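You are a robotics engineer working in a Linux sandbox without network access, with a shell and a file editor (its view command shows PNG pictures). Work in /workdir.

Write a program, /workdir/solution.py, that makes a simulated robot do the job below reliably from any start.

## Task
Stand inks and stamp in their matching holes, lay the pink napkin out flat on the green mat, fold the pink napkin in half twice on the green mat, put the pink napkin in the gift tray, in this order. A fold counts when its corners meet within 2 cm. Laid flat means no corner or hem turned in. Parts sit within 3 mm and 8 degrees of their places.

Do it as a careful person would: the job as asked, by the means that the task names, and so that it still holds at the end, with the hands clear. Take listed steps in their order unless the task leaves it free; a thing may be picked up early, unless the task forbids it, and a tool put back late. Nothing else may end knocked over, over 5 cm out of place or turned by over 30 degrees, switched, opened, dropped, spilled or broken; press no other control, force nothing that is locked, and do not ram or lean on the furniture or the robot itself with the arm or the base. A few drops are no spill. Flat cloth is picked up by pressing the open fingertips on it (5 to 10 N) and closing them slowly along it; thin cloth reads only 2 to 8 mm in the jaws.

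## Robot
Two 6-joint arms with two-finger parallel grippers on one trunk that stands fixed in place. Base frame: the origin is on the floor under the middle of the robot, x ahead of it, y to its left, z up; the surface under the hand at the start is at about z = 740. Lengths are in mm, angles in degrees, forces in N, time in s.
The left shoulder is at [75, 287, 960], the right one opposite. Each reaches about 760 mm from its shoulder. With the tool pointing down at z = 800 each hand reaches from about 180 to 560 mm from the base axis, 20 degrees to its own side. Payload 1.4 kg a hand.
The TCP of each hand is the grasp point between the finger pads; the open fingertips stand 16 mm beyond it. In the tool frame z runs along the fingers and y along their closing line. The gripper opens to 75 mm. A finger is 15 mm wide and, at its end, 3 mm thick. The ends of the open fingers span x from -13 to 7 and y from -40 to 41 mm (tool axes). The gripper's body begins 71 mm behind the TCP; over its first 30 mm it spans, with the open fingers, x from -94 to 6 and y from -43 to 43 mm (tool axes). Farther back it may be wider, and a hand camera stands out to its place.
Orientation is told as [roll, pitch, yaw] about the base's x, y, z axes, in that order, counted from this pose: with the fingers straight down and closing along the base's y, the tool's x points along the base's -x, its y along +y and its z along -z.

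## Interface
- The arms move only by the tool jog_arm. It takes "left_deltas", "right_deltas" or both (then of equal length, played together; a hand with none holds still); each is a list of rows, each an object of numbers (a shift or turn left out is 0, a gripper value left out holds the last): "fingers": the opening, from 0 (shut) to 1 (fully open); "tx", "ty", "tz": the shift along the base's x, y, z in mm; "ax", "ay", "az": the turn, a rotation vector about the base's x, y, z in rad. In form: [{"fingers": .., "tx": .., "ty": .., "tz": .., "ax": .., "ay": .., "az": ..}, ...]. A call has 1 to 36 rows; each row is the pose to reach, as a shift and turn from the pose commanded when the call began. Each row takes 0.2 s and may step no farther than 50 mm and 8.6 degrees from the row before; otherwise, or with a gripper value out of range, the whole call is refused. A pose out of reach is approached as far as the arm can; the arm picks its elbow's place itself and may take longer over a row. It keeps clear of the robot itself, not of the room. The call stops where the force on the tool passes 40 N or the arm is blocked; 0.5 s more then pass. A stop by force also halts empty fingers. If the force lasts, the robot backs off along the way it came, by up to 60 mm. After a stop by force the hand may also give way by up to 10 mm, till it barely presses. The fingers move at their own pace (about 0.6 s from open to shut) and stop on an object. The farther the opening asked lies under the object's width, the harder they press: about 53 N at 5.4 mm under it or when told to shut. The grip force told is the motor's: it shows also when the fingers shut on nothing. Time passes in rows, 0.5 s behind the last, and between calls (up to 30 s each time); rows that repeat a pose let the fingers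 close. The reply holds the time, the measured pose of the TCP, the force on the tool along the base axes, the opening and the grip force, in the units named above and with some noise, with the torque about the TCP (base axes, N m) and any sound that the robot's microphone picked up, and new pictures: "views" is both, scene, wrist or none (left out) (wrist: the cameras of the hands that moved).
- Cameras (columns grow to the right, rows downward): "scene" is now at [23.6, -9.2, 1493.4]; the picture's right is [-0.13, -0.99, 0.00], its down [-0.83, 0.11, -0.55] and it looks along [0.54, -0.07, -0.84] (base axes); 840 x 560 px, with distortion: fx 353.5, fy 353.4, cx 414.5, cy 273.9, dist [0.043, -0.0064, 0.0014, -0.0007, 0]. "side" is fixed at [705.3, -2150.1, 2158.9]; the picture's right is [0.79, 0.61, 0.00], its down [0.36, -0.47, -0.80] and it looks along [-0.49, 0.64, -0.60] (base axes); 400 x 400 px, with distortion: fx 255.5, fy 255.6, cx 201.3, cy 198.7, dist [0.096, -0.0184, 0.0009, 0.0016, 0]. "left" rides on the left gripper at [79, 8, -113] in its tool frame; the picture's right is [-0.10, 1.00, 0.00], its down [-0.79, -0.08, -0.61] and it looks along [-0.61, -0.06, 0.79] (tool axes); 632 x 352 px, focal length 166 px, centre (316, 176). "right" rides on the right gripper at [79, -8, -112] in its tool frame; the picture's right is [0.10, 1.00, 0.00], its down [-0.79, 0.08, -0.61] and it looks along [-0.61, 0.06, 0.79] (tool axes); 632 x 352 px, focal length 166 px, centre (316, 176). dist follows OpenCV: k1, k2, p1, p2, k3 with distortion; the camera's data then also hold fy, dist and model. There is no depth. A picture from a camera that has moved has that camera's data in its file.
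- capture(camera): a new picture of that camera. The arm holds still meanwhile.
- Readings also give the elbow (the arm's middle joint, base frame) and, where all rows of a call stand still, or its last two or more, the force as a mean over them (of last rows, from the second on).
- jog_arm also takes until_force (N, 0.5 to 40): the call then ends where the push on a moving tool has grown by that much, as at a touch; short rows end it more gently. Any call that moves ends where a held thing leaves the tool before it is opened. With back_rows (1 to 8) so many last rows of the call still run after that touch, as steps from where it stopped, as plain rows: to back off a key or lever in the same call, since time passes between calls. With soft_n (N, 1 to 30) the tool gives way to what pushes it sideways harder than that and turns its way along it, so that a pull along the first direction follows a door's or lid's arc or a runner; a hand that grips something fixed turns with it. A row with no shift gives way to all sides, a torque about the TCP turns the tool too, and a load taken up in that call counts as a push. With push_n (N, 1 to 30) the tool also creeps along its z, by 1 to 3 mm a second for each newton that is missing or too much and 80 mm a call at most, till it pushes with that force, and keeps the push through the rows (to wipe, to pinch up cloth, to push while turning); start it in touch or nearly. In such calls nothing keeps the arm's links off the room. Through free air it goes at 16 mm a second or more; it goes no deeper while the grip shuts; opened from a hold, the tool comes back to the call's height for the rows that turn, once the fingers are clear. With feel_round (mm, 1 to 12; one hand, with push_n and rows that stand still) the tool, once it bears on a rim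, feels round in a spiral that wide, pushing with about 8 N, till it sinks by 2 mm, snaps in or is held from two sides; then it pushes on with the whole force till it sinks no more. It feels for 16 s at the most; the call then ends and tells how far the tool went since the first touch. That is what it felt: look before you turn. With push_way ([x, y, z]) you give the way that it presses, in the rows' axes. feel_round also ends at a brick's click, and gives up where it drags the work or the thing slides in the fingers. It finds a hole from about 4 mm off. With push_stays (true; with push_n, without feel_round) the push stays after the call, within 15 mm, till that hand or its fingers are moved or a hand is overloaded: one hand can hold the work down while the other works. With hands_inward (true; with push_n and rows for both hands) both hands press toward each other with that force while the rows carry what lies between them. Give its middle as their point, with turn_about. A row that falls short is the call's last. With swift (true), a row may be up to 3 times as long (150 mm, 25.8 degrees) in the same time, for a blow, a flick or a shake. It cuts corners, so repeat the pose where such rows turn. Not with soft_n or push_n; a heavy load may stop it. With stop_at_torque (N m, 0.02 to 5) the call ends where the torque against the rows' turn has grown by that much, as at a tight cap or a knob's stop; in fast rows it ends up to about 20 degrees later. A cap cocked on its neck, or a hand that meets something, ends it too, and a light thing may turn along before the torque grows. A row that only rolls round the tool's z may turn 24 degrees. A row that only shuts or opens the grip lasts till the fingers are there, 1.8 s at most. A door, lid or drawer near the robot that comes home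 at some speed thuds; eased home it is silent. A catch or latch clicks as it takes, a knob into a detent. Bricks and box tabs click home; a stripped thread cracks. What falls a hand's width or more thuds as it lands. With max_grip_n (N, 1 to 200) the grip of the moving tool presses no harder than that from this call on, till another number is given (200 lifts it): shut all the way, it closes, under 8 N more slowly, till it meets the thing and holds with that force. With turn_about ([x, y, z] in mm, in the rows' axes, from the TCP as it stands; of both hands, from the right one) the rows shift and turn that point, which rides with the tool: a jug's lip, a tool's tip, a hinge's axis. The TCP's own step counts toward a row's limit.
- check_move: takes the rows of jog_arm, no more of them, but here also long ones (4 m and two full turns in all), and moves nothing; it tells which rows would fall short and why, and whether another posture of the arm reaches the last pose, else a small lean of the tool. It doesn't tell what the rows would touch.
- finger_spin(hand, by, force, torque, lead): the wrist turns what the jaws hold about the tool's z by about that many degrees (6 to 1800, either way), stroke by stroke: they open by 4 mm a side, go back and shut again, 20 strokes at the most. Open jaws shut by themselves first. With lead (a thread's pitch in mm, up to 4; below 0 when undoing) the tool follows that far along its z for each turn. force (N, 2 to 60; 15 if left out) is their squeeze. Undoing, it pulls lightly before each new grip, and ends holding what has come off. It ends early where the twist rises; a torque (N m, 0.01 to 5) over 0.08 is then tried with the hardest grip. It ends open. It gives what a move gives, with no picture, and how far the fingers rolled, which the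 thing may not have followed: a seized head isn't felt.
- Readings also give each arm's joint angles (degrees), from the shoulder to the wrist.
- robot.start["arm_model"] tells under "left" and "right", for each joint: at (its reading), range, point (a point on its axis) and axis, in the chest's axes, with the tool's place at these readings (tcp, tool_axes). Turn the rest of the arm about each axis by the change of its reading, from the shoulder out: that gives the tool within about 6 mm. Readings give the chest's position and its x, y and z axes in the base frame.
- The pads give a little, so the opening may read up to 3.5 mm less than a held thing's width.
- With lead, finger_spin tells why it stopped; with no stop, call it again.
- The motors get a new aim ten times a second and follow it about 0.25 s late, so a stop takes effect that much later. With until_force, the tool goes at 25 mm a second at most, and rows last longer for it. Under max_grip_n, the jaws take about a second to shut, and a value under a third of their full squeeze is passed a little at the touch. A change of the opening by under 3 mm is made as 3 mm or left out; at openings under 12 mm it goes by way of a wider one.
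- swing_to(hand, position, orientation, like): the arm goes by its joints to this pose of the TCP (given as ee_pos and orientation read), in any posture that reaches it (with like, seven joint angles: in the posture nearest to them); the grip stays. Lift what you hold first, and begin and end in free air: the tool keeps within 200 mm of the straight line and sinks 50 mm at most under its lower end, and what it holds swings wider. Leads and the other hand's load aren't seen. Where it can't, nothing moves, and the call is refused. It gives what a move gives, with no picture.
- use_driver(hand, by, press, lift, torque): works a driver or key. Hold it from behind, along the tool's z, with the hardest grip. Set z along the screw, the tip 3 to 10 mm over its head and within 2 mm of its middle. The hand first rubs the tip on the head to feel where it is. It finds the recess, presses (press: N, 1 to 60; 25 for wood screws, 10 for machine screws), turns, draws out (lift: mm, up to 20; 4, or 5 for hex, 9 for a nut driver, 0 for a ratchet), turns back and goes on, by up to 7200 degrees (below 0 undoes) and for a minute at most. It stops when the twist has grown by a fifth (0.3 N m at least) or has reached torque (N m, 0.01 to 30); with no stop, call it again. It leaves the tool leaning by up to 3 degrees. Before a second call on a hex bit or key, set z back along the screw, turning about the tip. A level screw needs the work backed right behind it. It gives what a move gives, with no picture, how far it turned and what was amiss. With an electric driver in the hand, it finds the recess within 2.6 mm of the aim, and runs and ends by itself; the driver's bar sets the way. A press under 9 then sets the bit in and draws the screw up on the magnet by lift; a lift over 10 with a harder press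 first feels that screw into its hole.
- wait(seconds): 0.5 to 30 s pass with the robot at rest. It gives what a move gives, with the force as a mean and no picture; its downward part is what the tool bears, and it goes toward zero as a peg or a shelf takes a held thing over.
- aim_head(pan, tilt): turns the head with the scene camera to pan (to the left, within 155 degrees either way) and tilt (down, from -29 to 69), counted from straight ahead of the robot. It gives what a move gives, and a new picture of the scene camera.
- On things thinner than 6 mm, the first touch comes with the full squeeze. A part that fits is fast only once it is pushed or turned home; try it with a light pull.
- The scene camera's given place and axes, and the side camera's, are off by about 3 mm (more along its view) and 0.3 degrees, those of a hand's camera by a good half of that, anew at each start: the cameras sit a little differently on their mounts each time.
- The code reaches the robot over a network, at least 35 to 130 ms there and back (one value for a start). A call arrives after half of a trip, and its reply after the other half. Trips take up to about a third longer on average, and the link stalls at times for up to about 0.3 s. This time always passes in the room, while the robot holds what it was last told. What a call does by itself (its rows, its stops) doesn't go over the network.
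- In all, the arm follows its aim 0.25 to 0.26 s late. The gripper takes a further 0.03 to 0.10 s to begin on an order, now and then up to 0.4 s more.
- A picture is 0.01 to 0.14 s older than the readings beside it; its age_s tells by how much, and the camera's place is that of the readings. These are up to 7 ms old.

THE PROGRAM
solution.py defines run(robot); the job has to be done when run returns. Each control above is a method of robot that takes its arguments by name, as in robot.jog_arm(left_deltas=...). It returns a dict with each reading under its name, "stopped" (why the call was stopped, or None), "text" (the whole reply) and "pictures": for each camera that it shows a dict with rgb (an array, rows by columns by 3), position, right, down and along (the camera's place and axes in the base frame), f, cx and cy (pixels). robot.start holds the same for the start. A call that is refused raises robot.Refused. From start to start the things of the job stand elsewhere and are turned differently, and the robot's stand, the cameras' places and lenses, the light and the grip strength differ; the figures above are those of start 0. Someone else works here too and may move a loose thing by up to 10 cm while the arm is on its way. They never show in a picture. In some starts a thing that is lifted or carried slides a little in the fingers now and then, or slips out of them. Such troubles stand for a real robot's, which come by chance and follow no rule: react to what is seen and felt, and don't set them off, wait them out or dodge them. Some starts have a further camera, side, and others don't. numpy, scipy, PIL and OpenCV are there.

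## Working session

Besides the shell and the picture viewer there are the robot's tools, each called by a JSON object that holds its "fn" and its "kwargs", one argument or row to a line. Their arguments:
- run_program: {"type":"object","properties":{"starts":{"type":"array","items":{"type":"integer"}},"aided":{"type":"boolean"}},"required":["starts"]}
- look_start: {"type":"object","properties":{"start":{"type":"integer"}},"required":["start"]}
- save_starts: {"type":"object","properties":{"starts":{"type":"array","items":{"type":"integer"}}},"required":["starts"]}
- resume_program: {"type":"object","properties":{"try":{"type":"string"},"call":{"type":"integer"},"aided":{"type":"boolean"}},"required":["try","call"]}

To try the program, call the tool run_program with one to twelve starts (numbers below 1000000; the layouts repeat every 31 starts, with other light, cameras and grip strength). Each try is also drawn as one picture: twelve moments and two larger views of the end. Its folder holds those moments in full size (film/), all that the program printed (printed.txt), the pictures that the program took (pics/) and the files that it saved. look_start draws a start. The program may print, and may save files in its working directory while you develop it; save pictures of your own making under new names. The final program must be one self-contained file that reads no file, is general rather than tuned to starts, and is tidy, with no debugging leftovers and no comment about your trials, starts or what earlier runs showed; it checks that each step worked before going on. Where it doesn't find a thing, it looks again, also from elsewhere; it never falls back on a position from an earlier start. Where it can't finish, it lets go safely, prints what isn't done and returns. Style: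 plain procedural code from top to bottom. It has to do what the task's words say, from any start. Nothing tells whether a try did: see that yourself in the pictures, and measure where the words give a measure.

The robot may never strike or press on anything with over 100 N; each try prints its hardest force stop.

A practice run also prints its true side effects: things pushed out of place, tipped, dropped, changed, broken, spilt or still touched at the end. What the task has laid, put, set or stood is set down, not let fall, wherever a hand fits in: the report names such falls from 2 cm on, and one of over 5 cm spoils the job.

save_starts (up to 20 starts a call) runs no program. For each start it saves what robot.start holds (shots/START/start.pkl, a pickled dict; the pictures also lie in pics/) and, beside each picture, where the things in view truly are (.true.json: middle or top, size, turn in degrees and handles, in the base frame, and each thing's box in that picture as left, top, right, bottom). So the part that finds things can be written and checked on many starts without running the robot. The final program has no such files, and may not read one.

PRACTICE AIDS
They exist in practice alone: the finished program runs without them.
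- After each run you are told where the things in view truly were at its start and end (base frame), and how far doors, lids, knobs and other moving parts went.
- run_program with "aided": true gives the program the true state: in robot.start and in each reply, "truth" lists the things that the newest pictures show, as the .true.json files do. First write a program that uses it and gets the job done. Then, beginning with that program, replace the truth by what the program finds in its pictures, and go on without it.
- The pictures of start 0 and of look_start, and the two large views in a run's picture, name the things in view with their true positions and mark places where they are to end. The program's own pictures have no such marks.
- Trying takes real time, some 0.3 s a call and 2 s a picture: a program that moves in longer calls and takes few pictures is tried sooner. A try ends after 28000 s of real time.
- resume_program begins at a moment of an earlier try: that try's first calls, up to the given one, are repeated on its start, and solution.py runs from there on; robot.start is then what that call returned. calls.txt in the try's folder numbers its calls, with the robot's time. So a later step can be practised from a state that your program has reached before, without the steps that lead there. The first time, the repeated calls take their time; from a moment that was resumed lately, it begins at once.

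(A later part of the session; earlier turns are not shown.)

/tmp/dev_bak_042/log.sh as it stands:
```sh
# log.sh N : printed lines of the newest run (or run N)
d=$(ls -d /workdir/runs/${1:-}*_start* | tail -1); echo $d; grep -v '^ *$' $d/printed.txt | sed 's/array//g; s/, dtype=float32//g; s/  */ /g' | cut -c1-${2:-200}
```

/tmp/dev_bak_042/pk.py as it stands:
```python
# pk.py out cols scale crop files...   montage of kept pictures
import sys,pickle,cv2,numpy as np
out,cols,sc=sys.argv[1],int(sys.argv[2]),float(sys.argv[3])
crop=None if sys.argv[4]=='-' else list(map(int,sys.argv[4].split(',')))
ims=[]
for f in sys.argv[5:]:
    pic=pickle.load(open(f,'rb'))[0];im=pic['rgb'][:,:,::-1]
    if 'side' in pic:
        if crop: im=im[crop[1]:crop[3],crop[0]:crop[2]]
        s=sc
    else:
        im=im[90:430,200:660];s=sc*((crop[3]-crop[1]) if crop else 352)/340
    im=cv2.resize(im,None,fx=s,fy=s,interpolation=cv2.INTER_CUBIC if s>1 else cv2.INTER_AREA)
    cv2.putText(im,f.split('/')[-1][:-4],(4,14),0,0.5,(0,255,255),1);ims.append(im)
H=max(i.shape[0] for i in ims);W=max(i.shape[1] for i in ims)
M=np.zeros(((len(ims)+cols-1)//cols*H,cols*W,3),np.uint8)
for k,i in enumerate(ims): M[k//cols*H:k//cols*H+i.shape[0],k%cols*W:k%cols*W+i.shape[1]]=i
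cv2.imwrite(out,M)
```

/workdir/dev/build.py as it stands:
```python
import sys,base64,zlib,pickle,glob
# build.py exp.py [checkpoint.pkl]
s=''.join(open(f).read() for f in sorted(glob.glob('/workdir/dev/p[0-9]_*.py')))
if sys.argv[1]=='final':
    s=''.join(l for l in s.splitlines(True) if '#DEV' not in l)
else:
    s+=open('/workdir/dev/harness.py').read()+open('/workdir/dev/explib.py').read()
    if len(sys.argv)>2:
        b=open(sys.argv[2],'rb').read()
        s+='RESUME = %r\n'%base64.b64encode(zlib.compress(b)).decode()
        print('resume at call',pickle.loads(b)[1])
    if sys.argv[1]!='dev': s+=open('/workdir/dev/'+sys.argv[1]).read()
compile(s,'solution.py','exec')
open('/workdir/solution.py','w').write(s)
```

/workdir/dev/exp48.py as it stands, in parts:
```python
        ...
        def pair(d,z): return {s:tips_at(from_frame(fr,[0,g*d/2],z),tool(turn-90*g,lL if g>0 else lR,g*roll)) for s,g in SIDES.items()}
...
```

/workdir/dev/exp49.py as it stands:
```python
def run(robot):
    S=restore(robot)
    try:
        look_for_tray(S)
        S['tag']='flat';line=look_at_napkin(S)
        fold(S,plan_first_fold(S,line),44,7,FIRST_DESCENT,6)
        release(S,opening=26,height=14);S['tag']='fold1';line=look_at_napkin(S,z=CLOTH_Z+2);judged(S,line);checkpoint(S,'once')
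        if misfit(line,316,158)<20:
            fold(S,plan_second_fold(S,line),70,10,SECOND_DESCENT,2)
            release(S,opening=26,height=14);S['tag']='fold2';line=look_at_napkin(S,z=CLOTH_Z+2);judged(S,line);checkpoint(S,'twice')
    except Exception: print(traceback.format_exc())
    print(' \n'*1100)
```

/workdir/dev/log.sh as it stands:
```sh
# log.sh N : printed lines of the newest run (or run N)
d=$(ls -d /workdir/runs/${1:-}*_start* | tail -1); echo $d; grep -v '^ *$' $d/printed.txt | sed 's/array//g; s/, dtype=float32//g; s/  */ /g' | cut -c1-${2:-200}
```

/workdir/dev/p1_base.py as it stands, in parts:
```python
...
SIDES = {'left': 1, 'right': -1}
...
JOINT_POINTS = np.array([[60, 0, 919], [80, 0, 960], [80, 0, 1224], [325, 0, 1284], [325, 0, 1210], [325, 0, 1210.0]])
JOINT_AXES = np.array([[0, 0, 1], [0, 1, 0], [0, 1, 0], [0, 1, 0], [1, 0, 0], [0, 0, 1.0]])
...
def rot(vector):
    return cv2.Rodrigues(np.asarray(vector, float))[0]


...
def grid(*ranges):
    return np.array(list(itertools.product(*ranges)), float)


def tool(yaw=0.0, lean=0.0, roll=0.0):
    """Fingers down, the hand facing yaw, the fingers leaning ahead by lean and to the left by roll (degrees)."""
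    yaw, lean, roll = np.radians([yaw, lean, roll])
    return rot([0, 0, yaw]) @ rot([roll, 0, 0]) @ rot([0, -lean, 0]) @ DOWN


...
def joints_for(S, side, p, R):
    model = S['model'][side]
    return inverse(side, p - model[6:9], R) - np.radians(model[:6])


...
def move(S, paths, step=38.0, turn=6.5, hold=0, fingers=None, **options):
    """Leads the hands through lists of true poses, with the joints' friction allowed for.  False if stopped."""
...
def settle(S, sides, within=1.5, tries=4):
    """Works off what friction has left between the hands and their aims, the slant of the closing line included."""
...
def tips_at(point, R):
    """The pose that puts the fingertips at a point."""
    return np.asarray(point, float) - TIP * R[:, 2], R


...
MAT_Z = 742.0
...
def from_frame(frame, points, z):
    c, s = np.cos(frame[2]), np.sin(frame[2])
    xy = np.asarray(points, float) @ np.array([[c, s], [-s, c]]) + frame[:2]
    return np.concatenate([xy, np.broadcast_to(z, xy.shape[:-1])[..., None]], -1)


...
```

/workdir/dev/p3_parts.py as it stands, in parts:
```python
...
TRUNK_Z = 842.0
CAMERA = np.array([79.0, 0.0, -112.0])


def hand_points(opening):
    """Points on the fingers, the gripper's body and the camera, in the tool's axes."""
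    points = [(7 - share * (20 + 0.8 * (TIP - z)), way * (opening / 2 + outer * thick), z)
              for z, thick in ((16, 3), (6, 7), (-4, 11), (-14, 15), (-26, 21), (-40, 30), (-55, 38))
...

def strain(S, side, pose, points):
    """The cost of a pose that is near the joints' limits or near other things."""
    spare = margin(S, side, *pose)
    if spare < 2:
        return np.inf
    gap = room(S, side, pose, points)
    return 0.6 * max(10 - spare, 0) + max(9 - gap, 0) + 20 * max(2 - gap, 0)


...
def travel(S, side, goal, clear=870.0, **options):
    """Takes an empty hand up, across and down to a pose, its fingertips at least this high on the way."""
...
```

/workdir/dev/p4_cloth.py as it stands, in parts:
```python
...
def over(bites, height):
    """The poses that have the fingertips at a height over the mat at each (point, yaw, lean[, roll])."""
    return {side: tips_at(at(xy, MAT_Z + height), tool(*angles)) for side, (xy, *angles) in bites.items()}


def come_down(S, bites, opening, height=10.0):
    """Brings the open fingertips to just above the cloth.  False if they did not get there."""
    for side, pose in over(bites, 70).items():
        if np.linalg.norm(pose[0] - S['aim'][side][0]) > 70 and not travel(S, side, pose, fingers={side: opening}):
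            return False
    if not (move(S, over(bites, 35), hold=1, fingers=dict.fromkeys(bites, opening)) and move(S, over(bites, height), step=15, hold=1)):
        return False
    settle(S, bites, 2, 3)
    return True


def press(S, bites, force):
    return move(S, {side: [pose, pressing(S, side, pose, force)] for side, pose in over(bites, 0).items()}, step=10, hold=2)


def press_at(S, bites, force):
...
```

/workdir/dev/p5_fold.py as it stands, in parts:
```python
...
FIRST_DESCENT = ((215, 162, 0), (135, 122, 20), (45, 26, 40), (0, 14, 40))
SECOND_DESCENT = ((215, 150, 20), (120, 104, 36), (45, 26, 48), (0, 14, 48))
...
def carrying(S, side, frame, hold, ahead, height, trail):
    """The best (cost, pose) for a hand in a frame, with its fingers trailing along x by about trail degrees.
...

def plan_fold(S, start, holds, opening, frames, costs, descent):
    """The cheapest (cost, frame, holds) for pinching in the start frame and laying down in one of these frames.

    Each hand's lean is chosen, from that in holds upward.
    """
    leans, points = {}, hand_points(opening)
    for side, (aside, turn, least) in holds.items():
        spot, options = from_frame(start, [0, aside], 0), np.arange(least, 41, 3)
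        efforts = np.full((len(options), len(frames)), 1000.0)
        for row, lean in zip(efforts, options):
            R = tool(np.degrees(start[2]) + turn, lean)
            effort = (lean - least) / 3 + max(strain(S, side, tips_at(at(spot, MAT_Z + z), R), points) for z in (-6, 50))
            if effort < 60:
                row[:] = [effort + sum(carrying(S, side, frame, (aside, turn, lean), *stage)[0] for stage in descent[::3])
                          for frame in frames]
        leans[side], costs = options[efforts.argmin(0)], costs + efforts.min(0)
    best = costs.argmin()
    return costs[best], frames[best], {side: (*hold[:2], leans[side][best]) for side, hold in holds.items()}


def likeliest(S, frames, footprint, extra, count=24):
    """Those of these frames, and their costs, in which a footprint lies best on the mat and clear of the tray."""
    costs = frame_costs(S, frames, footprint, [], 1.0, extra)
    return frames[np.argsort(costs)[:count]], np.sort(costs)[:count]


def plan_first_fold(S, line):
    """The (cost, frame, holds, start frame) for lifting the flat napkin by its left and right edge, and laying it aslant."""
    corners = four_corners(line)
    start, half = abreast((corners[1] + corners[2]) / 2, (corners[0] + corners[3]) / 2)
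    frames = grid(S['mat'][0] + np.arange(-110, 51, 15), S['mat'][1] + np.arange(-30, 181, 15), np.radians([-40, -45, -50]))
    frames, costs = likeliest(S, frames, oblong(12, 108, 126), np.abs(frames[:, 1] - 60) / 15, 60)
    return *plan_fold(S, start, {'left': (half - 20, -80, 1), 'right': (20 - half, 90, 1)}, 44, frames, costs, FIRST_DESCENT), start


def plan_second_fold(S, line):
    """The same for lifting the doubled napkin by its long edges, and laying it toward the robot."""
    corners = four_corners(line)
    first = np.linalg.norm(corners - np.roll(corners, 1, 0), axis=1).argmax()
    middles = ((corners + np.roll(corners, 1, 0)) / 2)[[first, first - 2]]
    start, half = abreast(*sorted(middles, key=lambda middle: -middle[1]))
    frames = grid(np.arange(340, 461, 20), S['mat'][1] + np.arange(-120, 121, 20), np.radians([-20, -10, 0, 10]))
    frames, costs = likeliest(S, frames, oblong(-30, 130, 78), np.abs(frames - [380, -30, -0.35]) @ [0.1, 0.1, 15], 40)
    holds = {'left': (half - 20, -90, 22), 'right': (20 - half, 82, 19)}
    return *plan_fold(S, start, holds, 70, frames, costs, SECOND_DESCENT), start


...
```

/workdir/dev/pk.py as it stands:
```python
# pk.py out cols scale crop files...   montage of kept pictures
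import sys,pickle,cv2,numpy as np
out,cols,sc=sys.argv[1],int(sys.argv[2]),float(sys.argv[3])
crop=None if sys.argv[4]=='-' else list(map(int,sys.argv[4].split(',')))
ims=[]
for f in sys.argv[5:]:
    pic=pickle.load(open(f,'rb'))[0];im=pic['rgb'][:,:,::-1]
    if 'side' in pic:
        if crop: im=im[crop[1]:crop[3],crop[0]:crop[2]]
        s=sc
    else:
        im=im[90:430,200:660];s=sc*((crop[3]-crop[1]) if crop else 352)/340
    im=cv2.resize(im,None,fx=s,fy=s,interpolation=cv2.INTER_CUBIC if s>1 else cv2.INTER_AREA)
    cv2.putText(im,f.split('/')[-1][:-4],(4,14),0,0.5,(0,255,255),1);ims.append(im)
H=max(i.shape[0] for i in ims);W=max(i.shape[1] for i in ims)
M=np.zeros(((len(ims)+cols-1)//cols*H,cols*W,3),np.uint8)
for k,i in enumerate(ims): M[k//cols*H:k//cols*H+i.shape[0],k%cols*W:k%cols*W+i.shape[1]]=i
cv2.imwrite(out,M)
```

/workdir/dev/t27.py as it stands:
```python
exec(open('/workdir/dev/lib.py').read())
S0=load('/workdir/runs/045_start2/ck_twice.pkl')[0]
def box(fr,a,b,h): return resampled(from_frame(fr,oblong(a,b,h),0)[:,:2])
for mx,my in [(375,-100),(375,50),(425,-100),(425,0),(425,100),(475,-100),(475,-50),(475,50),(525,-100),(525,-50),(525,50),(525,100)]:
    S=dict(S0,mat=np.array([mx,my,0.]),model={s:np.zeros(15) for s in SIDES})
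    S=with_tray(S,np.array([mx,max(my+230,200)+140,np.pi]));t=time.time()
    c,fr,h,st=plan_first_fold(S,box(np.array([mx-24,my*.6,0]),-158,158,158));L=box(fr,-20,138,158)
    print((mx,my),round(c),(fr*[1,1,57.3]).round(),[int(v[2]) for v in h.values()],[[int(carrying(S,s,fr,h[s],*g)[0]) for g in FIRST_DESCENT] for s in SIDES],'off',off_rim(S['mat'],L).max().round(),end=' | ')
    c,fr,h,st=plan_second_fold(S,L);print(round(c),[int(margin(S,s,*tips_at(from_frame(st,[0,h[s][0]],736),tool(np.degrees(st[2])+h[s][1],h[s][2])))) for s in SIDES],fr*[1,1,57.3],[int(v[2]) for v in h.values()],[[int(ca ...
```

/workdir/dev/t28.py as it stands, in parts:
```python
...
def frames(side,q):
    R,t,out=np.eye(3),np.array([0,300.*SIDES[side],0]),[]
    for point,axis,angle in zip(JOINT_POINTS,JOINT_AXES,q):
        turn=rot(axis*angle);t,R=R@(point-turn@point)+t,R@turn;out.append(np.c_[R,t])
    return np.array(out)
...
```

View /tmp/a.png

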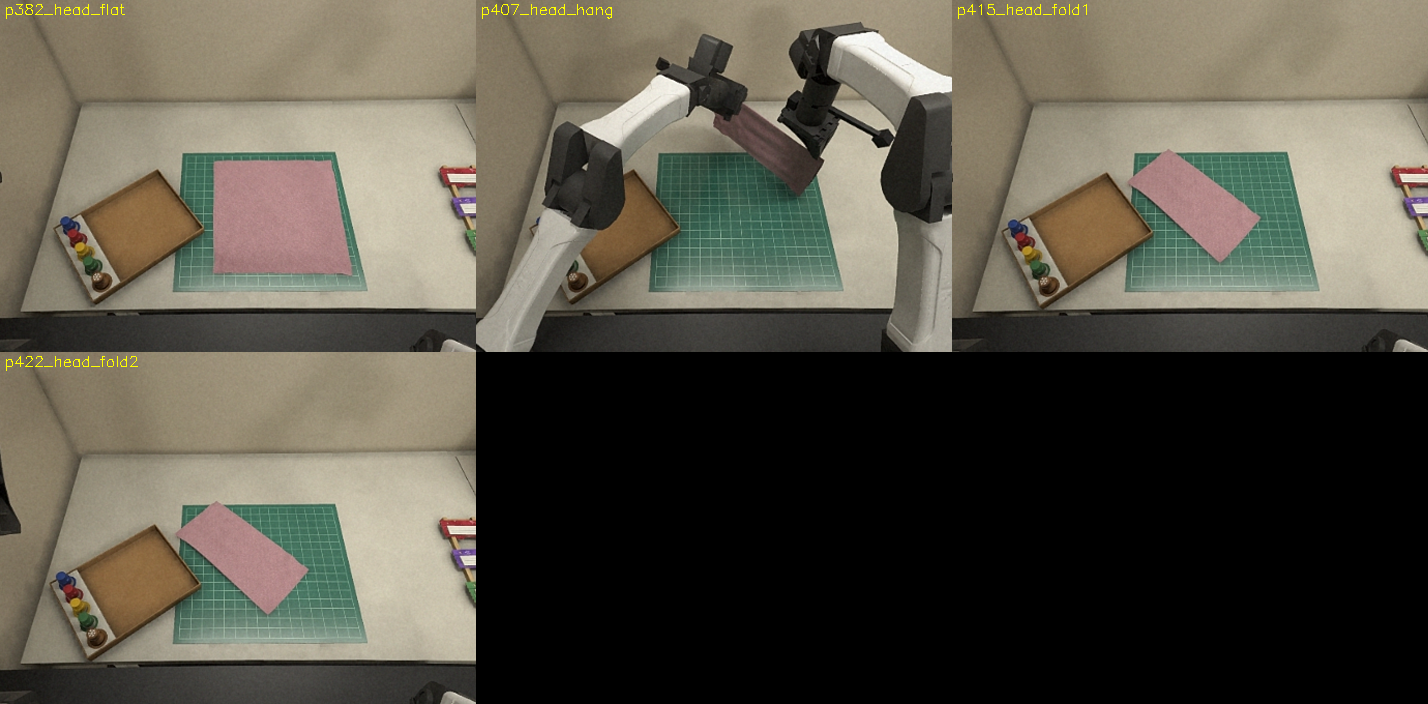

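```bash
cd /workdir; python3 - <<'E'
s=open('dev/p3_parts.py').read()
s=s.replace('''CAMERA = np.array([79.0, 0.0, -112.0])
''','''CAMERA = np.array([79.0, 0.0, -112.0])
# Balls that make up an arm with its joints at zero, as (x, y, z, radius), for each link from the shoulder out.
ARM_BALLS = ([], [(73, 0, 1139, 58)], [(95, 0, 1277, 83), (220, 0, 1292, 42)],
             [(322, 0, 1280, 54), (327, 0, 1212, 37), (385, 0, 1208, 38)], [(309, 0, 1179, 30)],
             [(370, 0, 1120, 12), (286, 28, 1115, 14), (286, -28, 1115, 14), (200, 0, 1162, 22), (281, 0, 1070, 12)])
''')
s=s.replace('''def strain(S''','''def apart(S, poses):
    """How far the arms keep from each other with the hands in these poses."""
    balls = {}
    for side, pose in poses.items():
        R, t, balls[side] = np.eye(3), np.array([0.0, 300.0 * SIDES[side], 0.0]), []
        for point, axis, angle, link in zip(JOINT_POINTS, JOINT_AXES, joints_for(S, side, *pose), ARM_BALLS):
            turn = rot(axis * angle)
            t, R = R @ (point - turn @ point) + t, R @ turn
            balls[side] += [(*(R @ ball[:3] + t), ball[3]) for ball in link]
    left, right = np.array(balls['left'])[:, None], np.array(balls['right'])
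    return (np.linalg.norm((left - right)[..., :3], axis=2) - (left + right)[..., 3]).min()


def strain(S''')
open('dev/p3_parts.py','w').write(s)

s=open('dev/p4_cloth.py').read()
a,b=s.index('def come_down'),s.index('def press(')
s=s[:a]+'''def come_down(S, bites, opening, height=10.0):
    """Brings the open fingertips to just above the cloth, two hands from their own sides.  False if they did not get there."""
    for side, (p, R) in over(bites, 70).items():
        if np.linalg.norm(p - S['aim'][side][0]) > 70:
            near = len(bites) == 2 and apart(S, over(bites, 70)) < 90
            if not travel(S, side, (p + near * np.array([-25, 80 * SIDES[side], 0]), R), fingers={side: opening}):
                return False
    way = {side: [over(bites, z)[side] for z in (55, 35)] for side in bites}
    if not (move(S, way, hold=1, fingers=dict.fromkeys(bites, opening)) and move(S, over(bites, height), step=15, hold=1)):
        return False
    settle(S, bites, 2, 3)
    return True


'''+s[b:]
open('dev/p4_cloth.py','w').write(s)

s=open('dev/p5_fold.py').read()
a,b=s.index('def plan_fold'),s.index('def likeliest')
s=s[:a]+'''def crowding(S, poses):
    gap = apart(S, poses)
    return max(15 - gap, 0) / 2 + 5 * max(3 - gap, 0)


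def plan_fold(S, start, choices, opening, frames, costs, descent):
    """The cheapest (cost, frame, holds) for pinching in the start frame and laying down in one of these frames.

    choices lists the (cost, holds) to choose from.
    """
    points, options, best = hand_points(opening), [], (np.inf, None, None)
    for cost, holds in choices:
        poses = [{side: tips_at(from_frame(start, [0, aside], MAT_Z + z), tool(np.degrees(start[2]) + turn, lean))
                  for side, (aside, turn, lean) in holds.items()} for z in (-6, 50)]
        options.append((cost + sum(max(strain(S, side, pair[side], points) for pair in poses) for side in SIDES)
                        + crowding(S, poses[0]), holds))
    for effort, holds in sorted(options, key=lambda option: option[0])[:6]:
        for cost, frame in zip(costs + effort, frames):
            for stage in descent[::3]:
                if cost < best[0]:
                    found = {side: carrying(S, side, frame, hold, *stage) for side, hold in holds.items()}
                    cost += found['left'][0] + found['right'][0] + crowding(S, {side: found[side][1] for side in SIDES})
            best = min(best, (cost, frame, holds), key=lambda entry: entry[0])
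    return best


'''+s[b:]
s=s.replace('''    return *plan_fold(S, start, {'left': (half - 20, -80, 1), 'right': (20 - half, 90, 1)}, 44, frames, costs, FIRST_DESCENT), start''',
'''    choices = [((left + right) / 3, {'left': (half - 20, -80, left), 'right': (20 - half, 90, right)})
               for left, right in grid(range(1, 20, 6), range(1, 20, 6))]
    return *plan_fold(S, start, choices, 44, frames, costs, FIRST_DESCENT), start''')
s=s.replace('''    holds = {'left': (half - 20, -90, 22), 'right': (20 - half, 82, 19)}
    return *plan_fold(S, start, holds, 70, frames, costs, SECOND_DESCENT), start''','''    choices = [((left + right) / 4 + (90 - turn) / 3, {'left': (half - 20, -90, left), 'right': (20 - half, turn, right)})
               for left, right, turn in grid(range(16, 41, 4), range(4, 33, 4), (90, 84, 78))]
    return *plan_fold(S, start, choices, 70, frames, costs, SECOND_DESCENT), start''')
open('dev/p5_fold.py','w').write(s)
E
sed -i 's/c,fr,h,st=plan_second_fold(S,L);print/c,fr,h,st=plan_second_fold(S,L)\n    if h is None: print("none");continue\n    print/; s/\[int(v\[2\]) for v in h.values()\],\[\[int(carrying(S,s,fr,h\[s\],\*g)\[0\]) for g in SECOND/[(int(v[1]),int(v[2])) for v in h.values()],[[int(carrying(S,s,fr,h[s],*g)[0]) for g in SECOND/' dev/t27.py; python3 dev/t27.py; python3 dev/build.py exp49.py runs/024_start2/ck_flat0.pkl
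```

```text
(375, -100) 16 [340.   5. -50.] [1, 1] [[6, 0, 0, 0], [0, 0, 2, 4]] off 12.0 | 16 [35, 17] [380. -20. -20.] [(-90, 40), (90, 4)] [[2, 0, 0, 1], [0, 0, 0, 0]] 2
(375, 50) 10 [325.  65. -40.] [1, 1] [[4, 0, 0, 0], [0, 0, 2, 4]] off -15.0 | 18 [30, 7] [380. -30. -10.] [(-90, 32), (90, 20)] [[0, 0, 0, 0], [0, 0, 0, 0]] 2
(425, -100) 15 [420.   5. -50.] [1, 1] [[9, 1, 0, 0], [0, 0, 0, 0]] off 15.0 | 16 [51, 11] [380. -20. -20.] [(-90, 40), (90, 4)] [[2, 0, 0, 1], [0, 0, 0, 0]] 2
(425, 0) 9 [405.  60. -40.] [1, 1] [[7, 0, 0, 0], [1, 0, 0, 0]] off -3.0 | 17 [39, 8] [380. -20. -20.] [(-90, 40), (90, 4)] [[2, 0, 0, 1], [0, 0, 0, 0]] 2
(425, 100) 11 [405.  85. -40.] [1, 1] [[7, 0, 0, 0], [1, 0, 0, 0]] off 15.0 | none
(475, -100) 15 [410.   5. -45.] [1, 1] [[8, 0, 0, 0], [0, 0, 0, 0]] off 21.0 | 17 [49, 7] [380. -20. -20.] [(-90, 40), (90, 4)] [[2, 0, 0, 1], [0, 0, 0, 0]] 2
(475, -50) 11 [410.  55. -45.] [1, 1] [[8, 0, 0, 0], [0, 0, 0, 0]] off 21.0 | 15 [41, 12] [380. -30. -20.] [(-90, 40), (90, 4)] [[2, 0, 0, 1], [0, 0, 0, 0]] 2
(475, 50) 10 [410.  65. -40.] [1, 1] [[7, 0, 0, 0], [1, 0, 0, 0]] off -8.0 | 17 [39, 8] [380. -30. -10.] [(-90, 40), (90, 4)] [[0, 0, 0, 1], [0, 0, 0, 0]] 2
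(525, -100) 22 [430. -10. -40.] [7, 1] [[11, 1, 0, 0], [1, 0, 0, 0]] off 22.0 | 27 [56, 6] [400. -40.   0.] [(-90, 40), (84, 4)] [[0, 0, 0, 1], [1, 0, 0, 0]] 2
(525, -50) 14 [445.  40. -45.] [1, 7] [[9, 1, 0, 0], [0, 0, 0, 0]] off 16.0 | none
(525, 50) 13 [445.  65. -40.] [1, 1] [[8, 0, 0, 0], [3, 0, 0, 0]] off 7.0 | none
(525, 100) 15 [430.  85. -40.] [1, 7] [[8, 0, 0, 0], [0, 0, 0, 0]] off 22.0 | none
resume at call 380
```

{"fn": "resume_program", "kwargs": {
  "try": "024_start2",
  "call": 380,
  "aided": true
}}

```text
start 2: the program ran to its end; ended at 733 s after 70 calls; force stops 0; side effects: none; picture: runs/078_start2/film.png
truly, at the start (base frame, mm): gift tray middle [388.0, 220.0, 754.0], turned -149.0 degrees; blue ink bottle middle [219.0, -226.0, 769.0], turned 35.0 degrees; red ink bottle middle [311.0, -356.0, 769.0], turned 108.0 degrees; yellow ink bottle middle [404.0, -383.0, 769.0], turned -34.0 degrees; green ink bottle middle [259.0, -396.0, 769.0], turned 0.0 degrees; snowflake stamp middle [424.0, -454.0, 767.0], turned 18.0 degrees; pink napkin middle [561.0, -326.0, 756.0], its own corners [[530.0, -233.0, 744.0], [513.0, -313.0, 741.0], [552.0, -492.0, 741.0], [644.0, -270.0, 741.0]], 32% lying open; green mat top [425.0, -100.0, 742.0], turned -90.0 degrees; gift tray top [405.0, 194.0, 746.0], turned -149.0 degrees
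truly, at the end (base frame, mm): gift tray middle [366.0, 226.0, 754.0], turned -144.0 degrees; blue ink bottle middle [370.0, 359.0, 773.0], turned -174.0 degrees; red ink bottle middle [339.0, 336.0, 773.0], turned -108.0 degrees; yellow ink bottle middle [307.0, 314.0, 773.0], turned 114.0 degrees; green ink bottle middle [275.0, 291.0, 773.0], turned 154.0 degrees; snowflake stamp middle [242.0, 267.0, 771.0], turned -179.0 degrees; pink napkin middle [432.0, -67.0, 745.0], its own corners [[495.0, -147.0, 744.0], [510.0, -140.0, 743.0], [492.0, -156.0, 743.0], [490.0, -154.0, 743.0]], 27% lying open; green mat top [425.0, -100.0, 742.0], turned -90.0 degrees; gift tray top [385.0, 201.0, 746.0], turned -144.0 degrees; green album page middle [347.0, -615.0, 755.0], turned -87.0 degrees
450 733s r272] fold2 open 0.27 top 760.0 [[495, -147, 744], [510, -140, 743], [492, -156, 743], [490, -154, 743]] 
[450 733s r272] JUDGE fold2 [16  2 24  8  9 24] rect [161 163] area 159 sides [161 162 156 159] [[128, 142, 127, 125], [-66, -56, -75, -73]] [2 1 1 1]
[450 733s r272] checkpoint twice
```

```bash
cd /workdir; sh dev/log.sh 078 260; python3 dev/pk.py /tmp/a.png 3 1.0 - runs/078_start2/p*head*
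```

```text
/workdir/runs/078_start2
[382 603s r4] flat open 0.98 top 749.0 [[584, 23, 743], [274, 24, 747], [266, -281, 748], [581, -290, 749]] 
[382 603s r6] fold 17 [ 429.8 -132.1 -0.2] [419.8 5.5 -45. ] {'left': [136.0, -80.0, 1.0], 'right': [-136.0, 90.0, 1.0]}
[382 603s r6] before [[153, -157, -163, 152], [156, 156, -149, -157]] [1 5 6 7] [24.0, 24.2]
[390 621s r19] centred left 155.6 159.4
[391 622s r20] centred right 162.9 154.9
stopped: stopped in row 9 (right hand): the held thing left the tool; the commanded pose is now the measured one
[404 643s r62] pinch [('l', [428, 4, -80, 1]), ('r', [425, -268, 90, 1])] [[[2, 0], [1, 3]], [[1, 0], [1, 0]]] [1.5, 1.5]
[404 643s r62] pinched [[133, -139, -142, 129], [154, 156, -150, -156]] [1 5 5 7] [1.5, 1.5]
[407 649s r79] hanging [[216, 208, 204, 215], [151, 150, -150, -151]] [19 11 17 23] [1.8, 1.8]
[409 653s r92] laid [[139, 140, 143, 140], [153, 156, -157, -160]] [ 0 -1 1 8] [1.8, 1.8]
[416 664s r107] fold1 open 0.51 top 750.0 [[627, 15, 742], [629, 16, 741], [410, -206, 743], [406, -206, 749]] 
[416 664s r107] JUDGE fold1 [ 2 7 311 312 309 314] rect [159 319] area 220 sides [315 151 317 157] [[139, 140, 142, 139], [153, 156, -156, -159]] [ 0 -1 1 7]
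[416 664s r107] checkpoint once
[416 664s r107] fold 22 [463.3 -42.7 45.3] [380. -59.5 -10. ] {'left': [57.0, -90.0, 36.0], 'right': [-57.0, 84.0, 12.0]}
[416 664s r107] before [[156, 159, -153, -156], [-75, -76, -77, -74]] [ 0 -1 1 7] [25.5, 25.7]
[424 680s r117] centred left 161.8 165.2
[425 681s r118] centred right 159.5 159.1
stopped: stopped in row 11 (right hand): the held thing left the tool; the commanded pose is now the measured one
[438 712s r204] pinch [('l', [422, -4, -45, 36]), ('r', [504, -83, 129, 12])] [[[-6, 2], [0, 2]], [[2, 0], [1, 2]]] [2.4, 2.6]
[438 712s r204] pinched [[122, 132, -124, -125], [-70, -67, -75, -71]] [1 1 2 9] [2.4, 2.6]
[441 719s r232] hanging [[225, 228, 205, 200], [-71, -64, -80, -73]] [22 8 20 22] [2.4, 2.9]
[443 722s r255] laid [[128, 142, 127, 125], [-66, -56, -75, -74]] [2 1 1 1] [2.4, 2.9]
[450 733s r272] fold2 open 0.27 top 760.0 [[495, -147, 744], [510, -140, 743], [492, -156, 743], [490, -154, 743]] 
[450 733s r272] JUDGE fold2 [16 2 24 8 9 24] rect [161 163] area 159 sides [161 162 156 159] [[128, 142, 127, 125], [-66, -56, -75, -73]] [2 1 1 1]
[450 733s r272] checkpoint twice
```

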